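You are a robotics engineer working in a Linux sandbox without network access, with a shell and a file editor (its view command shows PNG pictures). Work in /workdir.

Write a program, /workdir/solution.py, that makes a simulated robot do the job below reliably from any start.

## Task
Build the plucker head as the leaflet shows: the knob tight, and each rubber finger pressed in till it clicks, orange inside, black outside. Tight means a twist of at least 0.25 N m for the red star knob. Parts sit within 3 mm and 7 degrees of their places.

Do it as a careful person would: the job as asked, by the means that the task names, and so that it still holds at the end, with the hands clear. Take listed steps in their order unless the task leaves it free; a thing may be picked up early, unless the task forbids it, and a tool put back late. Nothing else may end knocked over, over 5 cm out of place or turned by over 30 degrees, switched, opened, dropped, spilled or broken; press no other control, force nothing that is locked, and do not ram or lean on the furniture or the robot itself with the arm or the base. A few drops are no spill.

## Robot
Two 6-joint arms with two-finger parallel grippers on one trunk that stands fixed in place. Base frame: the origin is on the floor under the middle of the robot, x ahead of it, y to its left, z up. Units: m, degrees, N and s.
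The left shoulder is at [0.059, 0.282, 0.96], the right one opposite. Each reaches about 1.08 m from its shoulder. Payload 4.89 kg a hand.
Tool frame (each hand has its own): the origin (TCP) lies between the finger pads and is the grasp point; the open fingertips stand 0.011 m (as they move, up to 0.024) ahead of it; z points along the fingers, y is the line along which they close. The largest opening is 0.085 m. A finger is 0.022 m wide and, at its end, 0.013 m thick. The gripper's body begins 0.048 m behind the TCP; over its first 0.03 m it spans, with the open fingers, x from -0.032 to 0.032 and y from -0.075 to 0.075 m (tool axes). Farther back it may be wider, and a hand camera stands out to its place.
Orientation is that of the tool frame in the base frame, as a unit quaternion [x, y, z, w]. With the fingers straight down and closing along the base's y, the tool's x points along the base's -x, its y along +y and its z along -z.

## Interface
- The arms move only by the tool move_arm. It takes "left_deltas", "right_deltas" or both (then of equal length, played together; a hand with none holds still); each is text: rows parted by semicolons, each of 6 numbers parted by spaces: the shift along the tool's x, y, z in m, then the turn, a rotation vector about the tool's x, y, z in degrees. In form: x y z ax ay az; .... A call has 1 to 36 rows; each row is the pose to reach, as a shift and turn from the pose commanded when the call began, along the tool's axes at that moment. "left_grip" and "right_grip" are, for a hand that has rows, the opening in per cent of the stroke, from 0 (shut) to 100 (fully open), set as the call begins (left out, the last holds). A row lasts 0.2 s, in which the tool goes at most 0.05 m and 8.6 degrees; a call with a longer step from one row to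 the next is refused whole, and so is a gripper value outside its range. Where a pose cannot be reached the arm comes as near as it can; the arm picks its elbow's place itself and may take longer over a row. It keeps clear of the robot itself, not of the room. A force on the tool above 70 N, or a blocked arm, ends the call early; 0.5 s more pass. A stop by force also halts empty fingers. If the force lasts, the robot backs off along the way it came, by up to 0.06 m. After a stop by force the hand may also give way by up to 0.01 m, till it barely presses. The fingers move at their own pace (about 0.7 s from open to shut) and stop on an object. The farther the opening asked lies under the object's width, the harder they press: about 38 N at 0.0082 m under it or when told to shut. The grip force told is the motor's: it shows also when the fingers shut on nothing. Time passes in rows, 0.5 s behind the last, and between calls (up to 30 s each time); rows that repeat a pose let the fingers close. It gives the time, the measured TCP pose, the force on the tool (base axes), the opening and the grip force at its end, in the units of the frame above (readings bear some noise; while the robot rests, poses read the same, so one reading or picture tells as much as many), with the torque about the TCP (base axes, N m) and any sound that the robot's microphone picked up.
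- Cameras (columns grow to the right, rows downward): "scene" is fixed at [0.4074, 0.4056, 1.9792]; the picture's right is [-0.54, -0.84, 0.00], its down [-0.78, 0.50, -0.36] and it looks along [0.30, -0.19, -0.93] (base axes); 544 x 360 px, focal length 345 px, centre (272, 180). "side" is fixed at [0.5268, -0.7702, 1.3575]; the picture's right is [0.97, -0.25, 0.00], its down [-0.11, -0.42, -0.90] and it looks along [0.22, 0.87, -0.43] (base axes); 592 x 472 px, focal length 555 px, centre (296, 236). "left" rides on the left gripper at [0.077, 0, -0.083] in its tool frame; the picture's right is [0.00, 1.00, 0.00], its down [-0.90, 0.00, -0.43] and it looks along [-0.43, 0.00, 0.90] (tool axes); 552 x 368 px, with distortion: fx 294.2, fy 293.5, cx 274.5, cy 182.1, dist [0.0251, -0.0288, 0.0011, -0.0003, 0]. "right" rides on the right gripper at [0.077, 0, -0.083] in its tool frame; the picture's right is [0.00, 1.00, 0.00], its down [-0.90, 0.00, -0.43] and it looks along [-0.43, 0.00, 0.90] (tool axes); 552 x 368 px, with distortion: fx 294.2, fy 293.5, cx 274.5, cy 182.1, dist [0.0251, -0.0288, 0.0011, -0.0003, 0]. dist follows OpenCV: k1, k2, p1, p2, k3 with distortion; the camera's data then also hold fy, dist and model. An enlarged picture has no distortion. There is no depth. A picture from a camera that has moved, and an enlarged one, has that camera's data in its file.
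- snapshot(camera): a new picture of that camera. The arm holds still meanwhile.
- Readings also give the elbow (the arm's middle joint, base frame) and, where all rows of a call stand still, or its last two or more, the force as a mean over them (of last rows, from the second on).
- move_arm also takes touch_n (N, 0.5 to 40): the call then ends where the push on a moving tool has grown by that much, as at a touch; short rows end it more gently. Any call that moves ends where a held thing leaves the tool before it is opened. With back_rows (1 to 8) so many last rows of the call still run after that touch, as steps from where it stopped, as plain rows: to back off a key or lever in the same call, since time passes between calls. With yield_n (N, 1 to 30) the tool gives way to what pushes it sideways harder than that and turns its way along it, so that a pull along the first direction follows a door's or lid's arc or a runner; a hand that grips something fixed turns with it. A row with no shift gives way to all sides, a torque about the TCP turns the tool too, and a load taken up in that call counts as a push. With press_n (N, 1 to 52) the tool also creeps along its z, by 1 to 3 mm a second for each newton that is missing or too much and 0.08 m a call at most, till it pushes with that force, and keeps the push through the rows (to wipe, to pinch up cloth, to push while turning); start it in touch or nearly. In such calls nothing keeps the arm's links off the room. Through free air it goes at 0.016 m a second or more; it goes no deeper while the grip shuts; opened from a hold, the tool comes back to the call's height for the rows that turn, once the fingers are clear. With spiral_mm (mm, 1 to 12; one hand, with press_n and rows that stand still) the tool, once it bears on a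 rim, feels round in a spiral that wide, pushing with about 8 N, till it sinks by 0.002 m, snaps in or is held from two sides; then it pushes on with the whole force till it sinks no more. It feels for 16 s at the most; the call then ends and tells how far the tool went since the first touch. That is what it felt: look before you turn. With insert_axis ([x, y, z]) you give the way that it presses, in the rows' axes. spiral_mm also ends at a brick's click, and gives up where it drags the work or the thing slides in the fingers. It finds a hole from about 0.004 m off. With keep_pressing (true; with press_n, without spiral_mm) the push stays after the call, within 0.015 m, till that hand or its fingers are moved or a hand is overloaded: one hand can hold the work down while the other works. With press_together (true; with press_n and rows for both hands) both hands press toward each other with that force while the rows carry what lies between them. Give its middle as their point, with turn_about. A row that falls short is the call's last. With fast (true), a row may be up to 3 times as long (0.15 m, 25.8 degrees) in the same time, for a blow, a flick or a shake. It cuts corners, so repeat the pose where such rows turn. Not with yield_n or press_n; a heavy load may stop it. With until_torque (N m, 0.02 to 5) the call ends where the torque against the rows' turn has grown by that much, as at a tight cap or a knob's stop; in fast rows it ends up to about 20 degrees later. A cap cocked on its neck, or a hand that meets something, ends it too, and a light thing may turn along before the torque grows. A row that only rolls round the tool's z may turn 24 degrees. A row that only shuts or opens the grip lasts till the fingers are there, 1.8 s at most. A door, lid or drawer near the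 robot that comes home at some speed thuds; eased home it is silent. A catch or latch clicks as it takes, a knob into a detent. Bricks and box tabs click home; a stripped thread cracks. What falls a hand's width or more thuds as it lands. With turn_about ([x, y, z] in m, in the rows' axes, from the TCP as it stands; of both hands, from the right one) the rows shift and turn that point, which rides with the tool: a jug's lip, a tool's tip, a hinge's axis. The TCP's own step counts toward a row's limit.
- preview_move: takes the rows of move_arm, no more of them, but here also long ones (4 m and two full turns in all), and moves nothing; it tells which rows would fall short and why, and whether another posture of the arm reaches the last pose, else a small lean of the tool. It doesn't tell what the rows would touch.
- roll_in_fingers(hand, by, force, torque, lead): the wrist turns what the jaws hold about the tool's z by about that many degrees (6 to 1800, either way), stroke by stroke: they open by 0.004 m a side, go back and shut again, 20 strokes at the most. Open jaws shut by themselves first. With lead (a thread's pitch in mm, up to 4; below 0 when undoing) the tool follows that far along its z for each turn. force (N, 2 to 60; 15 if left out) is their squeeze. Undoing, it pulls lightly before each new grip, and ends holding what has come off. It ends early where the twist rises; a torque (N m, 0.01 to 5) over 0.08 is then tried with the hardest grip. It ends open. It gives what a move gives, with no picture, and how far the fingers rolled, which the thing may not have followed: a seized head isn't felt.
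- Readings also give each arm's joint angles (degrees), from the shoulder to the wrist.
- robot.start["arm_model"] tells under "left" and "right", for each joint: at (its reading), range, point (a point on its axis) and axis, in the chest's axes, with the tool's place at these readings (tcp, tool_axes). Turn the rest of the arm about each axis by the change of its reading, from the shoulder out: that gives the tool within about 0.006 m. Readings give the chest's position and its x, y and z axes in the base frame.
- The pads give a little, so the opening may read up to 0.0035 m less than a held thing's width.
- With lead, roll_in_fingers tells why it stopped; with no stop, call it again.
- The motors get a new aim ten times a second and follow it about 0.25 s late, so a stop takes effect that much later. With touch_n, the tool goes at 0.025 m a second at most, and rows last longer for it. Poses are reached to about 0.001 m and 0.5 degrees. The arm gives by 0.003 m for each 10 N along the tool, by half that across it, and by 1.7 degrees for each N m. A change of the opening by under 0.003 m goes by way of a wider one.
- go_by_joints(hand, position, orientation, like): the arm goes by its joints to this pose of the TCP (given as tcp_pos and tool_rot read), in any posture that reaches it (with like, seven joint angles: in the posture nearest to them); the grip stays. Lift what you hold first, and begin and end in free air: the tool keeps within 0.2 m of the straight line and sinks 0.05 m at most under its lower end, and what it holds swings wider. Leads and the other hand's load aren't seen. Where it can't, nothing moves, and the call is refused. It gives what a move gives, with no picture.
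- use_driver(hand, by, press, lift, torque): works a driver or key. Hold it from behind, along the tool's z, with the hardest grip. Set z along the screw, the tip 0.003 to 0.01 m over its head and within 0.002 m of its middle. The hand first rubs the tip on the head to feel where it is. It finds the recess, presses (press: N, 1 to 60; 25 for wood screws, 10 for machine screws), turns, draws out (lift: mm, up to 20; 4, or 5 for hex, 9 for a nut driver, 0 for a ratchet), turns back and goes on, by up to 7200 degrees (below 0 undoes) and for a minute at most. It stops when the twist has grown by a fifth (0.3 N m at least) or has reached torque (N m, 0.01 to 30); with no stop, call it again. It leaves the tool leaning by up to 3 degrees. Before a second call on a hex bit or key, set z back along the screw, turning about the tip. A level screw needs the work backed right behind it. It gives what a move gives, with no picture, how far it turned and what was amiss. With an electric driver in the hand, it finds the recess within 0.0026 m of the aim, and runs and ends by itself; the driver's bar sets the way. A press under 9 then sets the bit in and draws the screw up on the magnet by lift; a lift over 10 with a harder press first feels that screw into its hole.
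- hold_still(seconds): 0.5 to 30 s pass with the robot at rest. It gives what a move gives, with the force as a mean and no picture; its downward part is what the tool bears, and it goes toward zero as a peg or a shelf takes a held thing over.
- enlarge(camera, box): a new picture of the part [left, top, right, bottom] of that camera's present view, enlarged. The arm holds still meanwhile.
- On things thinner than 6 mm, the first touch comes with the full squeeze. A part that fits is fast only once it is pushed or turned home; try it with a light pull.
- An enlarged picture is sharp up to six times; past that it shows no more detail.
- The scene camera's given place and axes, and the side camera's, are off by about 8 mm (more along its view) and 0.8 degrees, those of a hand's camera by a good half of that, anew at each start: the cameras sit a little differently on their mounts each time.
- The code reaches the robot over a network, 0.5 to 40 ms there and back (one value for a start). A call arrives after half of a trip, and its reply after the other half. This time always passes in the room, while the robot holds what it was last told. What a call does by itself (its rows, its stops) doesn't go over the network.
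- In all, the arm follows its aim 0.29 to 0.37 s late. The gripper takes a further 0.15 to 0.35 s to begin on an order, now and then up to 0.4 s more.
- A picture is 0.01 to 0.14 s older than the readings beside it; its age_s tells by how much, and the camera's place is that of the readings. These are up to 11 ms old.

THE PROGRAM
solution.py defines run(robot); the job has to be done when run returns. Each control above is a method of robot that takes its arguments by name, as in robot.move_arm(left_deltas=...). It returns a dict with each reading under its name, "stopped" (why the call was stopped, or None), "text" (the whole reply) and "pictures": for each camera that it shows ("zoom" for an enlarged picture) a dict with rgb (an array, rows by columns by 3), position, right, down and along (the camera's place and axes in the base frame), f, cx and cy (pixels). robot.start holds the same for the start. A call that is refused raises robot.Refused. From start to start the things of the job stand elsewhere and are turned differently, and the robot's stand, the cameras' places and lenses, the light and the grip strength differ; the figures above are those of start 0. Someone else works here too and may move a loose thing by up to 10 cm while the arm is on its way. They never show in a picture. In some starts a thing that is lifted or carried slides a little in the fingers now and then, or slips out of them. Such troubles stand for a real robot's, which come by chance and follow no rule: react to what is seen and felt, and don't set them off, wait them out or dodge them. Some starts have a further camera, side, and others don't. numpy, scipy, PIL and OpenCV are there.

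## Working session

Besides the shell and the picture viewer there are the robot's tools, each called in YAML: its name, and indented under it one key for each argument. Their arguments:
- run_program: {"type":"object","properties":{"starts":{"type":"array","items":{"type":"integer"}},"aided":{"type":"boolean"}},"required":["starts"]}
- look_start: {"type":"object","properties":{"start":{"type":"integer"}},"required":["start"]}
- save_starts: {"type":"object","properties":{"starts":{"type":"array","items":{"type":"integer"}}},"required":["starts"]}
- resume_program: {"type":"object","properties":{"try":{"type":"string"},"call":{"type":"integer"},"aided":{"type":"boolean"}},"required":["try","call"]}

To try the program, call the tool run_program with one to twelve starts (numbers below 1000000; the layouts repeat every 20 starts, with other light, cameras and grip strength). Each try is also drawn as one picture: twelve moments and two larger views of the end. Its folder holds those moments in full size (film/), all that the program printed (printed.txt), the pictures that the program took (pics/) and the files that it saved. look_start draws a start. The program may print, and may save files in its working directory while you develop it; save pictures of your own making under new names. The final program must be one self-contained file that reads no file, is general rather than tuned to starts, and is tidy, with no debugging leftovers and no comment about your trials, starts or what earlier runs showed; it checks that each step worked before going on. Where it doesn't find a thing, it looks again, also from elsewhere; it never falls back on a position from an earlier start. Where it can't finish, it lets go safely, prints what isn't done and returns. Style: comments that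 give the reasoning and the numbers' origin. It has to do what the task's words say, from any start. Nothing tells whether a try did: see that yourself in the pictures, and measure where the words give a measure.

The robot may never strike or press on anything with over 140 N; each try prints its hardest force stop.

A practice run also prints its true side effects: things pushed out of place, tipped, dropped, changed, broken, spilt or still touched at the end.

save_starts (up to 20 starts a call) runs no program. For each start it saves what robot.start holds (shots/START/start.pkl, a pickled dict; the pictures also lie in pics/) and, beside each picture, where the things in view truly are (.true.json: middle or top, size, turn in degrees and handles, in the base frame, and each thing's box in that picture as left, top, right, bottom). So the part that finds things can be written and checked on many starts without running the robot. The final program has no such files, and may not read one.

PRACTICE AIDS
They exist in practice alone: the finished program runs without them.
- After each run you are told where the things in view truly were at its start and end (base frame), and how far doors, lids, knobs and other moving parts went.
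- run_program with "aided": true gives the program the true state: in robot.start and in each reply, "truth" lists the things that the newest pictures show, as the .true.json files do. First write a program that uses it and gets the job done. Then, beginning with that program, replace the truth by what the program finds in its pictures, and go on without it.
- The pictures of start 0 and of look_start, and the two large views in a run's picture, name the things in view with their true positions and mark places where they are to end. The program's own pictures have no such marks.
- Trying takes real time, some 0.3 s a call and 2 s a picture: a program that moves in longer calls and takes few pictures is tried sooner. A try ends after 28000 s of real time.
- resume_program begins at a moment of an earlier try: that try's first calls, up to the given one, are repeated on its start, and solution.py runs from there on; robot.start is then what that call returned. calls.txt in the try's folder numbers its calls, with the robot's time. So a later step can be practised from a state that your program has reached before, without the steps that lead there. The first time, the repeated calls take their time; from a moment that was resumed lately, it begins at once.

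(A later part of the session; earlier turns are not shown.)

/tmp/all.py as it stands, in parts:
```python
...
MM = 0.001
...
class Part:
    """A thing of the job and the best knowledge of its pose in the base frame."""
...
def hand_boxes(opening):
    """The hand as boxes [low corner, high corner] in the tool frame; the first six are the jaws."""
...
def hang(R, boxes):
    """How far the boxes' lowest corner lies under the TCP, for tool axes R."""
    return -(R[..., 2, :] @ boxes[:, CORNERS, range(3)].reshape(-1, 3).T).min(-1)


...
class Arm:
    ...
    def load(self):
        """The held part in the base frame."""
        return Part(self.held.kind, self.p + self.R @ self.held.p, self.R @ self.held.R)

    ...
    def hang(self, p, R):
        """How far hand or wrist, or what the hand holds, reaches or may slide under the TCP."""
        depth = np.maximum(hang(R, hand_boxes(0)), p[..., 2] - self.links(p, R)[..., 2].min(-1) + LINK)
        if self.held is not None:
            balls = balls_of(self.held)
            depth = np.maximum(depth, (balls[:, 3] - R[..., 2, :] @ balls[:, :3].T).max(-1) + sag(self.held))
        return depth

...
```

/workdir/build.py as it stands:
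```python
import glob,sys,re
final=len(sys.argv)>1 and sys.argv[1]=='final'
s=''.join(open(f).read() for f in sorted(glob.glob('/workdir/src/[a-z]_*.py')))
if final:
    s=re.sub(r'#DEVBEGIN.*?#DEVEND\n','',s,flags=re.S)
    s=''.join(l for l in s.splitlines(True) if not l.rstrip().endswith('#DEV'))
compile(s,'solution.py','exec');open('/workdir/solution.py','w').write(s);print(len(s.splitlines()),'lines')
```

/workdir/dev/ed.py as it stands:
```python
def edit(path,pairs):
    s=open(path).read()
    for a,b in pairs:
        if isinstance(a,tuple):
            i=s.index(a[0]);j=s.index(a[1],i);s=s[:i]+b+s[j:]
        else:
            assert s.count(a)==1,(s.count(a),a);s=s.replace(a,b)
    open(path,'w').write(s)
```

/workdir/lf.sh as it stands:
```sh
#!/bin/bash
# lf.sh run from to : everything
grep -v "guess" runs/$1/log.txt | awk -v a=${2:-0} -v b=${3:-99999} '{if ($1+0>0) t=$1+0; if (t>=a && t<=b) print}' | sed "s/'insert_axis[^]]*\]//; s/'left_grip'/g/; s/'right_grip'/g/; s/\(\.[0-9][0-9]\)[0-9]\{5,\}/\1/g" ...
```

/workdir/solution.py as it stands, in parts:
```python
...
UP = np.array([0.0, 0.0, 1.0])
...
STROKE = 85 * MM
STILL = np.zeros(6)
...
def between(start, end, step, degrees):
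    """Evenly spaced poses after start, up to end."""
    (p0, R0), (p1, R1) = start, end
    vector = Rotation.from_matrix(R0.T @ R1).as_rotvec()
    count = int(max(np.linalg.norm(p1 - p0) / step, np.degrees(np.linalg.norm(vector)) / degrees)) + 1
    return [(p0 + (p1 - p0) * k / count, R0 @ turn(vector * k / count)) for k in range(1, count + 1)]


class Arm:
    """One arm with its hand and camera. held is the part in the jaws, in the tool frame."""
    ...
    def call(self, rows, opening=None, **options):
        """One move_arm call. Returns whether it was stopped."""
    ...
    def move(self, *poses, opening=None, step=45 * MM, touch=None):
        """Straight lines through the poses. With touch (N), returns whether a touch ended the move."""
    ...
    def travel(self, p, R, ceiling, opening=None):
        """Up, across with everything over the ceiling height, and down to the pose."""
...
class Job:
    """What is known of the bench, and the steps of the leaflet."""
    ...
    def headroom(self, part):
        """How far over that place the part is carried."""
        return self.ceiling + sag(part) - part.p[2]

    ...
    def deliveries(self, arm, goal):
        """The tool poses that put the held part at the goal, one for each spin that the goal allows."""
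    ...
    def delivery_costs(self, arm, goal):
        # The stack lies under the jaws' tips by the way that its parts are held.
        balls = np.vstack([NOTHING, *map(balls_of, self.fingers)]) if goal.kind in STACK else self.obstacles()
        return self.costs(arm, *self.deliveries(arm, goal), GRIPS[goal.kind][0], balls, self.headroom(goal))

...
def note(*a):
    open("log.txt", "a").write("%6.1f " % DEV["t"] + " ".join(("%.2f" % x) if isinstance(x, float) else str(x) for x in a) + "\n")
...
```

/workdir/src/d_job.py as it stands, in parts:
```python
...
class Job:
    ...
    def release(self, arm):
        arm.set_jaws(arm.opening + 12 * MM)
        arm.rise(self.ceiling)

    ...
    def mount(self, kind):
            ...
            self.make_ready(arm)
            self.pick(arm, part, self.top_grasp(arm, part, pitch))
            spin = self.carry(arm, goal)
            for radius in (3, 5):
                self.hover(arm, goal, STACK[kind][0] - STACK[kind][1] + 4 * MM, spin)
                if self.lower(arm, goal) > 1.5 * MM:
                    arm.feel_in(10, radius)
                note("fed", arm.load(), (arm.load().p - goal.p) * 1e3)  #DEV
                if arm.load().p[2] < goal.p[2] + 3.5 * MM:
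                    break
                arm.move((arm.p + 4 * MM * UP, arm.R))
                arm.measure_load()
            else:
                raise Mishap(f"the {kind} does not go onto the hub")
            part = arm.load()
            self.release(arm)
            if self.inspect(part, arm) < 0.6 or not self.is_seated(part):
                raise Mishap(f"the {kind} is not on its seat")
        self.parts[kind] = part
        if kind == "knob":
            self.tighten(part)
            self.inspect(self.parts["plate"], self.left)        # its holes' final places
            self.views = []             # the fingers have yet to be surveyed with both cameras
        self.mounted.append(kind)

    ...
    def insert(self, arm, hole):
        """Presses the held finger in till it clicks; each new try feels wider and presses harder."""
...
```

```bash
cd /workdir && python3 - <<'E'
import sys; sys.path.insert(0,'dev')
from ed import edit
edit('src/d_job.py',[
('''                if arm.load().p[2] < goal.p[2] + 3.5 * MM:
                    break
''','''                # If it sits deep in the jaws, their tips land first, and it slides down the last bit.
                if min(arm.load().p[2], arm.p[2] - hang(arm.R, hand_boxes(arm.opening)[:2])) < goal.p[2] + 3.5 * MM:
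                    break
'''),
('''            part = arm.load()
            self.release(arm)
''','''            part = Part(kind, goal.p, arm.load().R)
            self.release(arm)
'''),
])
E
./lf.sh 036_start19 775 900 210 | grep -v "99.99\|rough" | cut -c1-200
```

```text
 781.0    . l n=17  p=[ 451.5  549.1 1148.5] F=[ 0.4 -0.4  0.5] T=[0.01, 0.0, -0.02] o=30.0  
 783.9    . r n=11 {g: 40.0} p=[ 845.7 -474.5 1023.6] F=[ 0.2 -0.7  0.1] T=[0.04, 0.02, -0.01] o=33.6  
 785.1    . r n=3  p=[ 842.7 -473.9  976. ] F=[ 0.  -0.2 -0.4] T=[0.02, 0.02, -0.02] o=33.6  
 785.1 last look right orange [ 845.1 -474.4  841.5] tilt 0.5 yaw -0.0 0.90 [-0.14  0.14  0.42] cost 0.10
 786.2    . r n=2  p=[ 842.7 -473.9  976. ] F=[ 0.1 -0.5  0.2] T=[0.04, -0.04, -0.02] o=33.6  
 788.8    . r n=7 {'touch_n': 6} p=[ 842.  -474.2  933.2] F=[ 0.1  0.6 -0.5] T=[-0.01, 0.0, 0.03] o=33.6  
 790.2    . r n=1 {g: 0.0} p=[ 841.9 -474.2  933.3] F=[-0.1  0.  -0. ] T=[0.01, 0.02, -0.02] o=17.7  
 791.7    . r n=4  p=[ 841.7 -473.6  951.1] F=[-0.2  0.  -0.3] T=[-0.01, 0.03, 0.03] o=17.7  
 791.7 lifted [-0.23  0.02 -0.26]
 793.5    . r n=5  p=[ 840.2 -472.1 1113.2] F=[ 0.2  0.  -0.6] T=[0.02, -0.03, -0.03] o=0.1 stopped in row 5 (right hand): the held thing left the tool; the commanded pose is now the measured one ['st
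 793.5 MISHAP the orange part left the right hand
 794.8    . l n=1 {g: 49.41} p=[ 451.8  549.3 1148.4] F=[0.  0.1 0.1] T=[0.0, -0.01, 0.04] o=41.9  
 796.0    . r n=1 {g: 14.23} p=[ 840.2 -472.1 1113.2] F=[0.2 0.  0. ] T=[0.0, 0.02, 0.0] o=11.9  
 811.8    . r n=18  p=[ 452.6 -548.3 1149.6] F=[ 0.2 -0.3 -0.3] T=[-0.02, -0.01, 0.0] o=85.1  
 823.4 tray [796.25 325.     0.  ] [287.5 270. ] 90.00
 823.4 rack rack [ 761.9 -268.7  839.9] tilt 0.0 yaw -0.1 0.84
 823.4 fingers 
      black [671.5 -88.7 839.8] tilt 0.3 yaw 0.0 0.95 
      orange [ 733.8 -434.   840.4] tilt 0.2 yaw 0.0 0.95 
      orange [633.8 -33.7 841.4] tilt 0.2 yaw 0.0 0.89 
      orange [ 842.  -485.3  855.2] tilt 95.0 yaw -103.2 0.88 
      black [ 626.  -332.6  840.2] tilt 0.2 yaw 0.0 0.85 
      black [816.6 -91.3 839.8] tilt 0.1 yaw 0.0 0.84 
      black [ 824.1 -299.3  846.3] tilt 0.4 yaw 0.0 0.83 
      black [ 624.6 -229.8  839. ] tilt 0.2 yaw -0.0 0.83 
      black [ 752.  -117.7  839.7] tilt 0.4 yaw 0.0 0.82 
      black [746.2 159.9 839.7] tilt 0.2 yaw -0.0 0.80 
      black [ 824.8 -359.4  847.7] tilt 0.2 yaw 0.0 0.76 
      black [ 597.1 -317.   910.5] tilt 128.6 yaw 66.9 0.50
 847.8    . l n=16  p=[ 445.7  550.1 1150.4] F=[ 0.1 -0.2  0.6] T=[-0.02, -0.01, -0.01] o=85.2  
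 856.8 closer orange [ 842.  -485.3  855.2] tilt 95.0 yaw -103.2 
      orange [ 842.6 -485.4  855.4] tilt 94.3 yaw -103.9 0.88
 856.8 pairs [(0, 1, 0.0, 0.0), (1, 2, 0.2, 0.2), (2, 0, 2.0, 2.0)]
 856.8 CHOICE orange [ 842.6 -485.4  855.4] tilt 94.3 yaw -103.9 -> orange [747.3  66.4 890.8] tilt 0.0 yaw 0.0 left 0.00 None
 869.7    . r n=20 {g: 43.52} p=[ 833.4 -519.2 1024.7] F=[ 0.4  1.1 -0.2] T=[0.01, -0.01, -0.01] o=37.0  
 871.2    . r n=4  p=[ 831.8 -519.3  916.5] F=[-0.4 -0.8 -0.4] T=[0.05, 0.03, 0.0] o=37.0  
 871.2 last look right orange [ 842.6 -485.2  855.9] tilt 94.6 yaw -104.2 0.91 [-0.16  0.24  0.21] cost 2.00
 872.3    . r n=2  p=[ 834.9 -519.4  916.7] F=[-0.7 -0.8  0.2] T=[0.01, 0.03, 0.03] o=37.0  
 873.4    . r n=2  p=[ 834.8 -519.3  916.7] F=[ 0.5 -0.5  0.1] T=[-0.01, -0.01, -0.01] o=37.0  
 876.1    . r n=7 {'touch_n': 6} p=[ 833.6 -519.2  868.2] F=[-0.5 -1.2 -0.9] T=[0.01, 0.0, -0.03] o=37.0  
 877.4    . r n=1 {g: 0.0} p=[ 833.6 -519.1  868.2] F=[ 0.1  0.  -0.1] T=[-0.02, 0.0, 0.02] o=22.1  
 878.8    . r n=4  p=[ 834.2 -518.1  885.9] F=[-0.1 -0.  -0.2] T=[0.02, 0.01, -0.08] o=22.1  
 878.8 lifted [-0.07 -0.01 -0.2 ]
 880.5    . r n=5  p=[ 834.5 -517.  1049.5] F=[ 0.5 -0.1  0.2] T=[0.01, 0.02, 0.02] o=22.1  
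 880.5 in hand orange as is 0.85 opening 22.10
 880.5 handover cost 1.30 [ 0.65 -0.06  1.1 ] [ 0.55  0.32 -0.78] [0.41 0.71 0.57]
 886.2    . r n=22  p=[ 654.2  -61.8 1093.9] F=[ 0.5  1.  -0.8] T=[-0.01, -0.04, 0.0] o=21.5  
 886.2 in hand orange as is 0.15 opening 21.50
 886.2      taken 0.00 0.82 [-1.14 -0.57 -1.25] [0.02 5.56 0.22]
 886.2      taken 8.00 0.84 [-1.31 -0.64 -1.14] [-0.01  5.65  0.21]
 890.1    . l n=15 {g: 40.0} p=[ 720.4   31.8 1139.5] F=[-1.1  0.5 -0.3] T=[0.0, 0.01, 0.0] o=34.2  
 891.1    . l n=2  p=[ 706.8   14.3 1127.1] F=[-0.4  0.7  0. ] T=[0.0, 0.0, 0.0] o=34.2  
 892.2    . l n=2  p=[ 708.6   14.9 1126. ] F=[ 1.4 -0.1  0.8] T=[-0.04, -0.01, -0.02] o=34.2  
 894.7    . l n=6 {'touch_n': 6} p=[ 689.3  -13.9 1108. ] F=[0.3 0.5 0.6] T=[-0.03, 0.04, 0.02] o=34.2  
 895.9    . l n=1 {g: 0.0} p=[ 689.6  -14.1 1108.2] F=[ 1.1 -0.6  0.4] T=[-0.07, -0.07, -0.01] o=17.8  
 897.2    . r n=1 {g: 49.41} p=[ 654.3  -62.3 1093.9] F=[-0.6  0.7 -0.4] T=[-0.03, -0.03, 0.01] o=42.3  
 898.5    . r n=3  p=[ 610.4  -89.  1153.8] F=[ 0.   0.3 -0.7] T=[-0.01, -0.02, -0.01] o=42.3  
```

```bash
cd /workdir && for f in runs/0[0-3]*/log.txt; do awk -v f=$f '/lifted|last look/{t0=$1} /left the (left|right) hand/{print f, t0, $0; print "      ", prev} {prev=$0}' $f; done | cut -c1-170 | head -40
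```

```text
runs/014_start41/log.txt 133.3  148.9 MISHAP the washer part left the left hand
        148.9    . l n=15  p=[727.   74.1 995.3] F=[-0.7  0.9 -0.2] T=[0.01, 0.01, -0.02] o=0.1  
runs/034_start19/log.txt 166.4  500.6 MISHAP the washer part left the left hand
        500.6    . r n=20  p=[ 451.9 -549.7 1153.9] F=[-0.2  0.   0. ] T=[0.0, -0.01, 0.0] o=0.0  ['stops so far: 1, the hardest at 70 N']
runs/034_start19/log.txt 552.8  683.6 MISHAP the washer part left the left hand
        683.6    . r n=20  p=[ 449.9 -553.2 1148.4] F=[ 0.2 -0.2 -0.3] T=[0.0, -0.01, 0.0] o=0.2  ['stops so far: 1, the hardest at 70 N']
runs/034_start19/log.txt 737.0  826.8 MISHAP the washer part left the left hand
        826.8    . r n=20  p=[ 452.2 -550.9 1149.4] F=[-0.3  1.   1.3] T=[-0.02, -0.02, 0.01] o=0.0  ['stops so far: 1, the hardest at 70 N']
runs/034_start19/log.txt 875.4  985.1 MISHAP the washer part left the left hand
        985.1    . r n=20  p=[ 452.5 -549.3 1148.4] F=[0.5 0.  0.8] T=[-0.01, 0.01, 0.04] o=0.0  ['stops so far: 2, the hardest at 70 N']
runs/034_start19/log.txt 1038.7 1105.4 MISHAP the washer part left the left hand
       1105.4    . r n=20  p=[ 450.3 -553.2 1150.1] F=[-0.5 -0.1 -0.1] T=[-0.03, -0.04, -0.02] o=0.1  ['stops so far: 2, the hardest at 70 N']
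runs/034_start19/log.txt 1160.8 1226.1 MISHAP the washer part left the left hand
       1226.1    . r n=21  p=[ 450.3 -550.9 1151.3] F=[0.6 0.4 0.5] T=[0.0, -0.03, -0.01] o=0.3  ['stops so far: 2, the hardest at 70 N']
runs/034_start19/log.txt 1279.7 1366.1 MISHAP the washer part left the left hand
       1366.1    . r n=20  p=[ 451.2 -549.8 1148.7] F=[0.4 0.9 0.1] T=[-0.03, -0.01, -0.01] o=0.0  ['stops so far: 3, the hardest at 70 N']
runs/034_start77/log.txt 803.6  805.5 MISHAP the black part left the left hand
        805.5    . l n=5  p=[ 872.    41.4 1112.6] F=[ 0.  -0.8  0.2] T=[0.01, 0.02, 0.0] o=0.1 stopped in row 5 (left hand): the held thing left the tool; the commanded 
runs/035_start17/log.txt 102.2  104.1 MISHAP the plate part left the left hand
        104.1    . l n=4  p=[ 931.   467.6 1014.2] F=[-0.3 -0.2  0.4] T=[-0.02, -0.01, -0.03] o=0.1 stopped in row 4 (left hand): the held thing left the tool; the comman
runs/035_start19/log.txt 411.2  596.2 MISHAP the washer part left the left hand
        596.2    . l n=4  p=[650.4 342.1 987.6] F=[-0.9 -0.2  0.4] T=[-0.02, 0.0, -0.04] o=0.0  ['the right forearm leant on something, up to 9 N', 'hardest press of base
runs/035_start19/log.txt 728.1  742.9 MISHAP the washer part left the left hand
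        742.9    . l n=3 {'press_n': 10, 'spiral_mm': 3, 'insert_axis': [-0.0921, 0.0286, 0.9953]} p=[751.8  20.  952.7] F=[1.2 1.3 4.9] T=[0.1, -0.04, 0.04] o=7.6 stoppe
runs/036_start19/log.txt 791.7  793.5 MISHAP the orange part left the right hand
        793.5    . r n=5  p=[ 840.2 -472.1 1113.2] F=[ 0.2  0.  -0.6] T=[0.02, -0.03, -0.03] o=0.1 stopped in row 5 (right hand): the held thing left the tool; the comman
```

```bash
cd /workdir && cat > exp/faults.py <<'E'

# ---- practice only: deliberate drops, to exercise the recovery ----
import random as _random
F = dict(rng=None, left=3, count=0)
def _drop(arm, where):
    note("INJECT", where, arm.side, arm.load())
    print("INJECT", where, arm.held.kind)
    F["left"] -= 1
    arm.robot.move_arm(**{arm.side + "_deltas": "0 0 0 0 0 0", arm.side + "_grip": min(100, 100 * (arm.opening + 0.006) / STROKE)})
    arm.call([STILL], 0)
    arm.call([STILL], 0)
_rise, _carry = Arm.rise, Job.carry
def rise(self, ceiling):
    if self.held is not None and self.taken_at is not None and self.p[2] < ceiling + self.hang(self.p, self.R) - 0.05 and F["left"] > 0 and F["rng"].random() < P_RISE:
        top = ceiling + self.hang(self.p, self.R)
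        self.move((np.r_[self.p[:2], self.p[2] + (top - self.p[2]) * F["rng"].uniform(0.3, 1)], self.R))
        _drop(self, "rise")
    _rise(self, ceiling)
def carry(self, arm, goal):
    if F["left"] > 0 and F["rng"].random() < P_CARRY:
        cost = self.delivery_costs(arm, goal); p, R = self.deliveries(arm, goal); k = cost.argmin()
        path = between((arm.p, arm.R), (p[k] + self.headroom(goal) * UP, R[k]), 0.01, 3)
        arm.travel(*path[int(F["rng"].uniform(0.3, 1) * (len(path) - 1))], self.ceiling)
        _drop(arm, "carry")
    return _carry(self, arm, goal)
Arm.rise, Job.carry = rise, carry
P_RISE, P_CARRY = 0.1, 0.12
_run = run
def run(robot):
    F["rng"] = _random.Random(int(robot.start["pictures"]["left"]["rgb"].astype(int).sum()))
    _run(robot)
E
python3 build.py && cat exp/faults.py >> solution.py && python3 -c "import solution"
```

```text
1633 lines
```

run_program:
  starts: [0,3,5,8,11,14,16,18]
  aided: true

```text
start 0: the program ran to its end; ended at 886 s after 447 calls; force stops 0; side effects: none; picture: runs/037_start0/film.png
truly, at the start (base frame, m): plucker hub middle [0.814, 0.19, 0.891], turned 112.0 degrees; blue seal ring middle [0.727, 0.67, 0.846], turned -47.0 degrees; white finger plate middle [0.882, 0.475, 0.859], turned -70.0 degrees; brass washer middle [0.722, 0.556, 0.848], turned 77.0 degrees; red star knob middle [0.737, 0.393, 0.854], turned -90.0 degrees; black rubber finger middle [0.795, -0.284, 0.888], turned 65.0 degrees; black rubber finger middle [0.676, -0.164, 0.888], turned 71.0 degrees; black rubber finger middle [0.75, -0.21, 0.894], turned -90.0 degrees; black rubber finger middle [0.8, 0.037, 0.888], turned -143.0 degrees; black rubber finger middle [0.849, -0.345, 0.888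], turned -151.0 degrees; black rubber finger middle [0.874, -0.03, 0.894], turned -90.0 degrees; black rubber finger middle [0.699, 0.05, 0.888], turned 68.0 degrees; black rubber finger middle [0.675, -0.048, 0.888], turned 144.0 degrees; orange rubber finger middle [0.876, 0.052, 0.888], turned -21.0 degrees; orange rubber finger middle [0.812, -0.03, 0.894], turned -90.0 degrees; orange rubber finger middle [0.751, -0.151, 0.894], turned -74.0 degrees
truly, at the end (base frame, m): plucker hub middle [0.814, 0.19, 0.891], turned 112.0 degrees; blue seal ring middle [0.814, 0.19, 0.882], turned -84.0 degrees; white finger plate middle [0.814, 0.19, 0.903], turned -67.0 degrees; brass washer middle [0.814, 0.19, 0.923], turned 68.0 degrees; red star knob middle [0.814, 0.19, 0.938], turned -120.0 degrees; black rubber finger middle [0.76, 0.135, 0.939], turned 110.0 degrees; black rubber finger middle [0.868, 0.244, 0.939], turned 33.0 degrees; black rubber finger middle [0.814, 0.267, 0.939], turned -75.0 degrees; black rubber finger middle [0.891, 0.19, 0.939], turned 179.0 degrees; black rubber finger middle [0.814, 0.113, 0.939], turned -106.0 degrees; black rubber finger middle [0.869, 0.136, 0.939], turned -82.0 degrees; black rubber finger middle [0.737, 0.19, 0.939], turned 83.0 degrees; black rubber finger middle [0.759, 0.244, 0.939], turned 174.0 degrees; orange rubber finger middle [0.832, 0.147, 0.939], turned -14.0 degrees; orange rubber finger middle [0.796, 0.232, 0.939], turned -68.0 degrees; orange rubber finger middle [0.857, 0.208, 0.939], turned -51.0 degrees
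INJECT carry black
the black part left the left hand
The plucker head is built.

start 3: the program ran to its end; ended at 1949 s after 1029 calls; force stops 1, the hardest at 70 N; side effects: none; picture: runs/037_start3/film.png
truly, at the start (base frame, m): plucker hub middle [0.74, -0.028, 0.891], turned -89.0 degrees; blue seal ring middle [0.819, 0.473, 0.846], turned -164.0 degrees; white finger plate middle [0.832, 0.275, 0.859], turned -70.0 degrees; brass washer middle [0.688, 0.094, 0.844], turned 25.0 degrees; red star knob middle [0.671, 0.231, 0.854], turned 174.0 degrees; black rubber finger middle [0.649, -0.145, 0.888], turned -61.0 degrees; black rubber finger middle [0.7, -0.35, 0.894], turned -90.0 degrees; black rubber finger middle [0.636, -0.499, 0.888], turned 92.0 degrees; black rubber finger middle [0.839, -0.519, 0.888], turned 9.0 degrees; black rubber finger middle [0.623, -0.318, 0.888], turned -107.0 degrees; black rubber finger middle [0.628, -0.234, 0.888], turned -102.0 degrees; black rubber finger middle [0.809, -0.166, 0.888], turned 174.0 degrees; black rubber finger middle [0.824, -0.35, 0.894], turned -90.0 degrees; orange rubber finger middle [0.859, -0.139, 0.888], turned 73.0 degrees; orange rubber finger middle [0.76, -0.145, 0.888], turned -55.0 degrees; orange rubber finger middle [0.685, -0.53, 0.888], turned -29.0 degrees
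truly, at the end (base frame, m): plucker hub middle [0.74, -0.028, 0.891], turned -90.0 degrees; blue seal ring middle [0.739, -0.028, 0.882], turned 165.0 degrees; white finger plate middle [0.739, -0.027, 0.903], turned -90.0 degrees; brass washer middle [0.741, -0.028, 0.923], turned 53.0 degrees; red star knob middle [0.74, -0.028, 0.938], turned 111.0 degrees; black rubber finger middle [0.81, 0.003, 0.939], turned -31.0 degrees; black rubber finger middle [0.7, -0.35, 0.894], turned -90.0 degrees; black rubber finger middle [0.668, 0.001, 0.939], turned 100.0 degrees; black rubber finger middle [0.768, 0.044, 0.939], turned 84.0 degrees; black rubber finger middle [0.765, 0.168, 0.855], turned 79.0 degrees; black rubber finger middle [0.811, -0.056, 0.939], turned -76.0 degrees; black rubber finger middle [0.709, 0.043, 0.939], turned -5.0 degrees; black rubber finger middle [0.824, -0.35, 0.894], turned -90.0 degrees; orange rubber finger middle [0.739, 0.019, 0.939], turned 89.0 degrees; orange rubber finger middle [0.785, -0.027, 0.939], turned -75.0 degrees; orange rubber finger middle [0.693, -0.028, 0.939], turned 75.0 degrees
INJECT carry orange
the orange part left the right hand
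the right arm was stopped: stopped in row 3 (right hand): the force on the tool passed its limit at 70 N (the readings are from after the stop); the commanded pose is now the measured one
the orange finger slides in the jaws
the orange finger does not click in
INJECT carry orange
the orange part left the right hand
the black finger slides in the jaws
the black finger slides in the jaws
INJECT carry black
the black part left the right hand
the left arm does not reach its aim
the black finger does not click in
there is no free place for the finger
there is no free place for the finger
there is no free place for the finger
there is no free place for the finger
there is no free place for the finger
Giving up after 8 tries. Not done: 3 black finger(s)

start 5: the program ran to its end; ended at 1090 s after 583 calls; force stops 0; side effects: none; picture: runs/037_start5/film.png
truly, at the start (base frame, m): plucker hub middle [0.779, 0.113, 0.891], turned -174.0 degrees; blue seal ring middle [0.7, 0.63, 0.846], turned 146.0 degrees; white finger plate middle [0.882, 0.425, 0.859], turned -70.0 degrees; brass washer middle [0.681, 0.274, 0.844], turned 169.0 degrees; red star knob middle [0.907, 0.219, 0.85], turned -85.0 degrees; black rubber finger middle [0.676, -0.245, 0.888], turned 139.0 degrees; black rubber finger middle [0.96, -0.158, 0.855], turned 88.0 degrees; black rubber finger middle [0.674, -0.162, 0.888], turned -123.0 degrees; black rubber finger middle [0.812, -0.14, 0.894], turned -90.0 degrees; black rubber finger middle [0.795, -0.358, 0.888], turned 92.0 degrees; black rubber finger middle [0.826, 0.248, 0.888], turned -107.0 degrees; black rubber finger middle [0.905, 0.017, 0.888], turned -8.0 degrees; black rubber finger middle [0.809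, -0.011, 0.888], turned 15.0 degrees; orange rubber finger middle [0.738, -0.382, 0.888], turned -99.0 degrees; orange rubber finger middle [0.904, 0.139, 0.888], turned 95.0 degrees; orange rubber finger middle [0.712, -0.332, 0.888], turned 119.0 degrees
truly, at the end (base frame, m): plucker hub middle [0.779, 0.113, 0.891], turned -174.0 degrees; blue seal ring middle [0.779, 0.113, 0.882], turned -165.0 degrees; white finger plate middle [0.779, 0.112, 0.903], turned -84.0 degrees; brass washer middle [0.78, 0.113, 0.923], turned -161.0 degrees; red star knob middle [0.779, 0.113, 0.938], turned -168.0 degrees; black rubber finger middle [0.846, 0.149, 0.939], turned -130.0 degrees; black rubber finger middle [0.742, 0.18, 0.939], turned 161.0 degrees; black rubber finger middle [0.853, 0.09, 0.939], turned -123.0 degrees; black rubber finger middle [0.816, 0.045, 0.939], turned -90.0 degrees; black rubber finger middle [0.711, 0.075, 0.939], turned 129.0 degrees; black rubber finger middle [0.801, 0.186, 0.939], turned -100.0 degrees; black rubber finger middle [0.757, 0.038, 0.939], turned -1.0 degrees; black rubber finger middle [0.705, 0.134, 0.939], turned -68.0 degrees; orange rubber finger middle [0.733, 0.107, 0.939], turned -62.0 degrees; orange rubber finger middle [0.825, 0.117, 0.939], turned 95.0 degrees; orange rubber finger middle [0.784, 0.067, 0.939], turned 122.0 degrees
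INJECT carry ring
the ring part left the left hand
INJECT carry ring
the ring part left the left hand
the jaws did not close on the washer part alone
INJECT rise orange
the orange part left the right hand
The plucker head is built.

start 8: the program ran to its end; ended at 1171 s after 579 calls; force stops 0; side effects: none; picture: runs/037_start8/film.png
truly, at the start (base frame, m): plucker hub middle [0.795, 0.002, 0.891], turned 0.0 degrees; blue seal ring middle [0.687, 0.41, 0.85], turned -90.0 degrees; white finger plate middle [0.832, 0.325, 0.859], turned -70.0 degrees; brass washer middle [0.626, 0.292, 0.844], turned 61.0 degrees; red star knob middle [0.661, 0.129, 0.85], turned 170.0 degrees; black rubber finger middle [0.744, -0.115, 0.888], turned -173.0 degrees; black rubber finger middle [0.68, -0.116, 0.888], turned -132.0 degrees; black rubber finger middle [0.639, -0.254, 0.888], turned -57.0 degrees; black rubber finger middle [0.762, -0.24, 0.894], turned -90.0 degrees; black rubber finger middle [0.847, -0.425, 0.888], turned 146.0 degrees; black rubber finger middle [0.824, -0.18, 0.894], turned -90.0 degrees; black rubber finger middle [0.701, -0.18, 0.894], turned 41.0 degrees; black rubber finger middle [0.791, -0.418, 0.888], turned 114.0 degrees; orange rubber finger middle [0.641, 0.027, 0.888], turned -101.0 degrees; orange rubber finger middle [0.856, -0.112, 0.888], turned 0.0 degrees; orange rubber finger middle [0.788, -0.478, 0.888], turned -154.0 degrees
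truly, at the end (base frame, m): plucker hub middle [0.795, 0.002, 0.891], turned 0.0 degrees; blue seal ring middle [0.795, 0.001, 0.882], turned 113.0 degrees; white finger plate middle [0.794, 0.002, 0.903], turned -90.0 degrees; brass washer middle [0.795, 0.001, 0.923], turned 39.0 degrees; red star knob middle [0.795, 0.002, 0.938], turned 142.0 degrees; black rubber finger middle [0.866, -0.027, 0.939], turned -130.0 degrees; black rubber finger middle [0.765, 0.073, 0.939], turned -110.0 degrees; black rubber finger middle [0.723, -0.027, 0.939], turned -27.0 degrees; black rubber finger middle [0.765, -0.069, 0.939], turned -82.0 degrees; black rubber finger middle [0.723, 0.032, 0.939], turned 139.0 degrees; black rubber finger middle [0.824, -0.069, 0.939], turned -119.0 degrees; black rubber finger middle [0.824, 0.073, 0.939], turned 63.0 degrees; black rubber finger middle [0.866, 0.032, 0.939], turned 166.0 degrees; orange rubber finger middle [0.794, 0.048, 0.939], turned -94.0 degrees; orange rubber finger middle [0.84, 0.002, 0.939], turned 38.0 degrees; orange rubber finger middle [0.794, -0.044, 0.939], turned -117.0 degrees
INJECT carry plate
the plate part left the left hand
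INJECT rise knob
the knob part left the left hand
INJECT carry black
the black part left the right hand
no black finger is to be seen
The plucker head is built.

start 11: the program ran to its end; ended at 887 s after 448 calls; force stops 0; side effects: none; picture: runs/037_start11/film.png
truly, at the start (base frame, m): plucker hub middle [0.838, 0.138, 0.891], turned 82.0 degrees; blue seal ring middle [0.737, 0.51, 0.85], turned -90.0 degrees; white finger plate middle [0.882, 0.425, 0.859], turned -70.0 degrees; brass washer middle [0.897, 0.622, 0.844], turned 30.0 degrees; red star knob middle [0.682, 0.351, 0.853], turned -166.0 degrees; black rubber finger middle [0.689, 0.024, 0.888], turned 178.0 degrees; black rubber finger middle [0.68, -0.169, 0.888], turned -122.0 degrees; black rubber finger middle [0.679, -0.277, 0.888], turned 15.0 degrees; black rubber finger middle [0.96, -0.279, 0.855], turned 102.0 degrees; black rubber finger middle [0.888, -0.337, 0.888], turned -98.0 degrees; black rubber finger middle [0.689, -0.353, 0.888], turned 96.0 degrees; black rubber finger middle [0.874, -0.14, 0.894], turned -90.0 degrees; black rubber finger middle [0.915, 0.004, 0.854], turned -22.0 degrees; orange rubber finger middle [0.825, -0.395, 0.888], turned 109.0 degrees; orange rubber finger middle [0.835, -0.014, 0.888], turned -80.0 degrees; orange rubber finger middle [0.678, -0.082, 0.888], turned 107.0 degrees
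truly, at the end (base frame, m): plucker hub middle [0.838, 0.138, 0.891], turned 82.0 degrees; blue seal ring middle [0.837, 0.138, 0.882], turned -136.0 degrees; white finger plate middle [0.838, 0.138, 0.903], turned -98.0 degrees; brass washer middle [0.837, 0.137, 0.923], turned 5.0 degrees; red star knob middle [0.838, 0.138, 0.938], turned 157.0 degrees; black rubber finger middle [0.877, 0.205, 0.939], turned -145.0 degrees; black rubber finger middle [0.857, 0.064, 0.939], turned -115.0 degrees; black rubber finger middle [0.904, 0.099, 0.939], turned -8.0 degrees; black rubber finger middle [0.771, 0.177, 0.939], turned 103.0 degrees; black rubber finger middle [0.763, 0.118, 0.939], turned -67.0 degrees; black rubber finger middle [0.799, 0.072, 0.939], turned 126.0 degrees; black rubber finger middle [0.912, 0.158, 0.939], turned -16.0 degrees; black rubber finger middle [0.818, 0.212, 0.939], turned -8.0 degrees; orange rubber finger middle [0.831, 0.092, 0.939], turned 147.0 degrees; orange rubber finger middle [0.883, 0.132, 0.939], turned -65.0 degrees; orange rubber finger middle [0.844, 0.184, 0.939], turned 129.0 degrees
The plucker head is built.

start 14: the program ran to its end; ended at 1798 s after 951 calls; force stops 0; side effects: none; picture: runs/037_start14/film.png
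truly, at the start (base frame, m): plucker hub middle [0.816, 0.154, 0.891], turned -77.0 degrees; blue seal ring middle [0.655, 0.239, 0.846], turned -90.0 degrees; white finger plate middle [0.832, 0.425, 0.859], turned -70.0 degrees; brass washer middle [0.684, 0.425, 0.848], turned -90.0 degrees; red star knob middle [0.687, 0.343, 0.854], turned -90.0 degrees; black rubber finger middle [0.763, -0.022, 0.888], turned -8.0 degrees; black rubber finger middle [0.639, -0.031, 0.888], turned 10.0 degrees; black rubber finger middle [0.7, -0.26, 0.894], turned -90.0 degrees; black rubber finger middle [0.667, 0.015, 0.888], turned 173.0 degrees; black rubber finger middle [0.647, -0.333, 0.888], turned -107.0 degrees; black rubber finger middle [0.627, -0.209, 0.888], turned 109.0 degrees; black rubber finger middle [0.91, -0.165, 0.855], turned -96.0 degrees; black rubber finger middle [0.829, 0.023, 0.888], turned -89.0 degrees; orange rubber finger middle [0.629, -0.284, 0.888], turned -70.0 degrees; orange rubber finger middle [0.676, 0.097, 0.888], turned 145.0 degrees; orange rubber finger middle [0.715, -0.33, 0.888], turned -141.0 degrees
truly, at the end (base frame, m): plucker hub middle [0.816, 0.154, 0.891], turned -77.0 degrees; blue seal ring middle [0.816, 0.154, 0.882], turned -128.0 degrees; white finger plate middle [0.816, 0.154, 0.903], turned -77.0 degrees; brass washer middle [0.816, 0.153, 0.923], turned -90.0 degrees; red star knob middle [0.816, 0.154, 0.938], turned -147.0 degrees; black rubber finger middle [0.763, -0.022, 0.888], turned -8.0 degrees; black rubber finger middle [0.639, -0.031, 0.888], turned 10.0 degrees; black rubber finger middle [0.7, -0.26, 0.894], turned -90.0 degrees; black rubber finger middle [0.667, 0.015, 0.888],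 turned 173.0 degrees; black rubber finger middle [0.647, -0.333, 0.888], turned -107.0 degrees; black rubber finger middle [0.627, -0.209, 0.888], turned 109.0 degrees; black rubber finger middle [0.91, -0.165, 0.855], turned -96.0 degrees; black rubber finger middle [0.829, 0.023, 0.888], turned -89.0 degrees; orange rubber finger middle [0.816, 0.065, 0.951], turned -61.0 degrees; orange rubber finger middle [0.826, 0.109, 0.939], turned 145.0 degrees; orange rubber finger middle [0.771, 0.144, 0.939], turned -103.0 degrees
the washer part left the left hand
INJECT rise knob
the knob part left the left hand
INJECT rise orange
the orange part left the right hand
INJECT carry orange
the orange part left the left hand
the orange finger does not click in
the orange finger does not click in
no orange finger is to be seen
no orange finger is to be seen
no orange finger is to be seen
no orange finger is to be seen
no orange finger is to be seen
no orange finger is to be seen
no orange finger is to be seen
no orange finger is to be seen
Giving up after 8 tries. Not done: 1 orange finger(s), 8 black finger(s)

start 16: the program ran to its end; ended at 1014 s after 532 calls; force stops 0; side effects: none; picture: runs/037_start16/film.png
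truly, at the start (base frame, m): plucker hub middle [0.84, 0.114, 0.891], turned -104.0 degrees; blue seal ring middle [0.787, 0.46, 0.85], turned -90.0 degrees; white finger plate middle [0.932, 0.375, 0.859], turned -70.0 degrees; brass washer middle [0.802, 0.578, 0.844], turned 2.0 degrees; red star knob middle [0.733, 0.276, 0.853], turned -121.0 degrees; black rubber finger middle [0.748, -0.365, 0.888], turned -32.0 degrees; black rubber finger middle [0.876, -0.387, 0.888], turned -172.0 degrees; black rubber finger middle [0.741, -0.033, 0.888], turned -82.0 degrees; black rubber finger middle [0.725, -0.141, 0.888], turned -36.0 degrees; black rubber finger middle [0.736, -0.289, 0.888], turned 42.0 degrees; black rubber finger middle [0.832, -0.033, 0.888], turned 107.0 degrees; black rubber finger middle [0.931, -0.026, 0.888], turned -89.0 degrees; black rubber finger middle [0.924, -0.25, 0.894], turned -90.0 degrees; orange rubber finger middle [0.743, -0.228, 0.888], turned 20.0 degrees; orange rubber finger middle [0.944, -0.406, 0.888], turned 15.0 degrees; orange rubber finger middle [0.801, -0.383, 0.888], turned 155.0 degrees
truly, at the end (base frame, m): plucker hub middle [0.84, 0.115, 0.891], turned -104.0 degrees; blue seal ring middle [0.839, 0.114, 0.882], turned -170.0 degrees; white finger plate middle [0.839, 0.114, 0.903], turned -104.0 degrees; brass washer middle [0.839, 0.115, 0.923], turned 0.0 degrees; red star knob middle [0.84, 0.115, 0.938], turned -158.0 degrees; black rubber finger middle [0.793, 0.052, 0.939], turned 5.0 degrees; black rubber finger middle [0.763, 0.103, 0.939], turned -135.0 degrees; black rubber finger middle [0.828, 0.19, 0.939], turned -74.0 degrees; black rubber finger middle [0.885, 0.176, 0.939],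 turned 9.0 degrees; black rubber finger middle [0.915, 0.125, 0.939], turned 125.0 degrees; black rubber finger middle [0.901, 0.068, 0.939], turned 42.0 degrees; black rubber finger middle [0.777, 0.16, 0.939], turned -134.0 degrees; black rubber finger middle [0.851, 0.038, 0.939], turned 0.0 degrees; orange rubber finger middle [0.851, 0.159, 0.939], turned 65.0 degrees; orange rubber finger middle [0.795, 0.125, 0.939], turned 54.0 degrees; orange rubber finger middle [0.828, 0.07, 0.939], turned -168.0 degrees
INJECT rise ring
the ring part left the left hand
INJECT rise plate
the plate part left the left hand
INJECT rise washer
the washer part left the left hand
The plucker head is built.

start 18: the program ran to its end; ended at 1508 s after 783 calls; force stops 0; side effects: none; picture: runs/037_start18/film.png
truly, at the start (base frame, m): plucker hub middle [0.747, 0.07, 0.891], turned -90.0 degrees; blue seal ring middle [0.687, 0.46, 0.85], turned -90.0 degrees; white finger plate middle [0.832, 0.375, 0.859], turned -70.0 degrees; brass washer middle [0.627, 0.363, 0.844], turned 37.0 degrees; red star knob middle [0.728, 0.198, 0.85], turned -86.0 degrees; black rubber finger middle [0.638, -0.045, 0.888], turned 132.0 degrees; black rubber finger middle [0.63, -0.255, 0.888], turned 86.0 degrees; black rubber finger middle [0.873, -0.038, 0.851], turned 144.0 degrees; black rubber finger middle [0.763, -0.072, 0.888], turned -133.0 degrees; black rubber finger middle [0.629, -0.142, 0.888], turned 117.0 degrees; black rubber finger middle [0.629, 0.125, 0.888], turned -117.0 degrees; black rubber finger middle [0.829, -0.204, 0.894], turned -102.0 degrees; black rubber finger middle [0.757, -0.373, 0.888], turned 47.0 degrees; orange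 rubber finger middle [0.825, -0.044, 0.889], turned 44.0 degrees; orange rubber finger middle [0.849, -0.398, 0.888], turned 72.0 degrees; orange rubber finger middle [0.707, -0.364, 0.888], turned 2.0 degrees
truly, at the end (base frame, m): plucker hub middle [0.747, 0.07, 0.891], turned -90.0 degrees; blue seal ring middle [0.747, 0.071, 0.882], turned -143.0 degrees; white finger plate middle [0.746, 0.07, 0.903], turned -90.0 degrees; brass washer middle [0.746, 0.07, 0.923], turned 22.0 degrees; red star knob middle [0.747, 0.07, 0.938], turned -61.0 degrees; black rubber finger middle [0.818, 0.04, 0.939], turned 125.0 degrees; black rubber finger middle [0.717, -0.001, 0.939], turned 101.0 degrees; black rubber finger middle [0.717, 0.141, 0.939], turned 64.0 degrees; black rubber finger middle [0.776, -0.001, 0.939], turned -111.0 degrees; black rubber finger middle [0.818, 0.099, 0.939], turned 125.0 degrees; black rubber finger middle [0.776, 0.141, 0.939], turned -87.0 degrees; black rubber finger middle [0.675, 0.099, 0.939], turned -124.0 degrees; black rubber finger middle [0.675, 0.04, 0.939], turned 93.0 degrees; orange rubber finger middle [0.792, 0.07, 0.939], turned 59.0 degrees; orange rubber finger middle [0.746, 0.024, 0.939], turned 101.0 degrees; orange rubber finger middle [0.7, 0.07, 0.939], turned -73.0 degrees
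INJECT carry orange
the orange part left the left hand
INJECT carry orange
the orange part left the right hand
INJECT rise orange
the orange part left the right hand
the left arm does not reach its aim
the left arm does not reach its aim
The plucker head is built.
```

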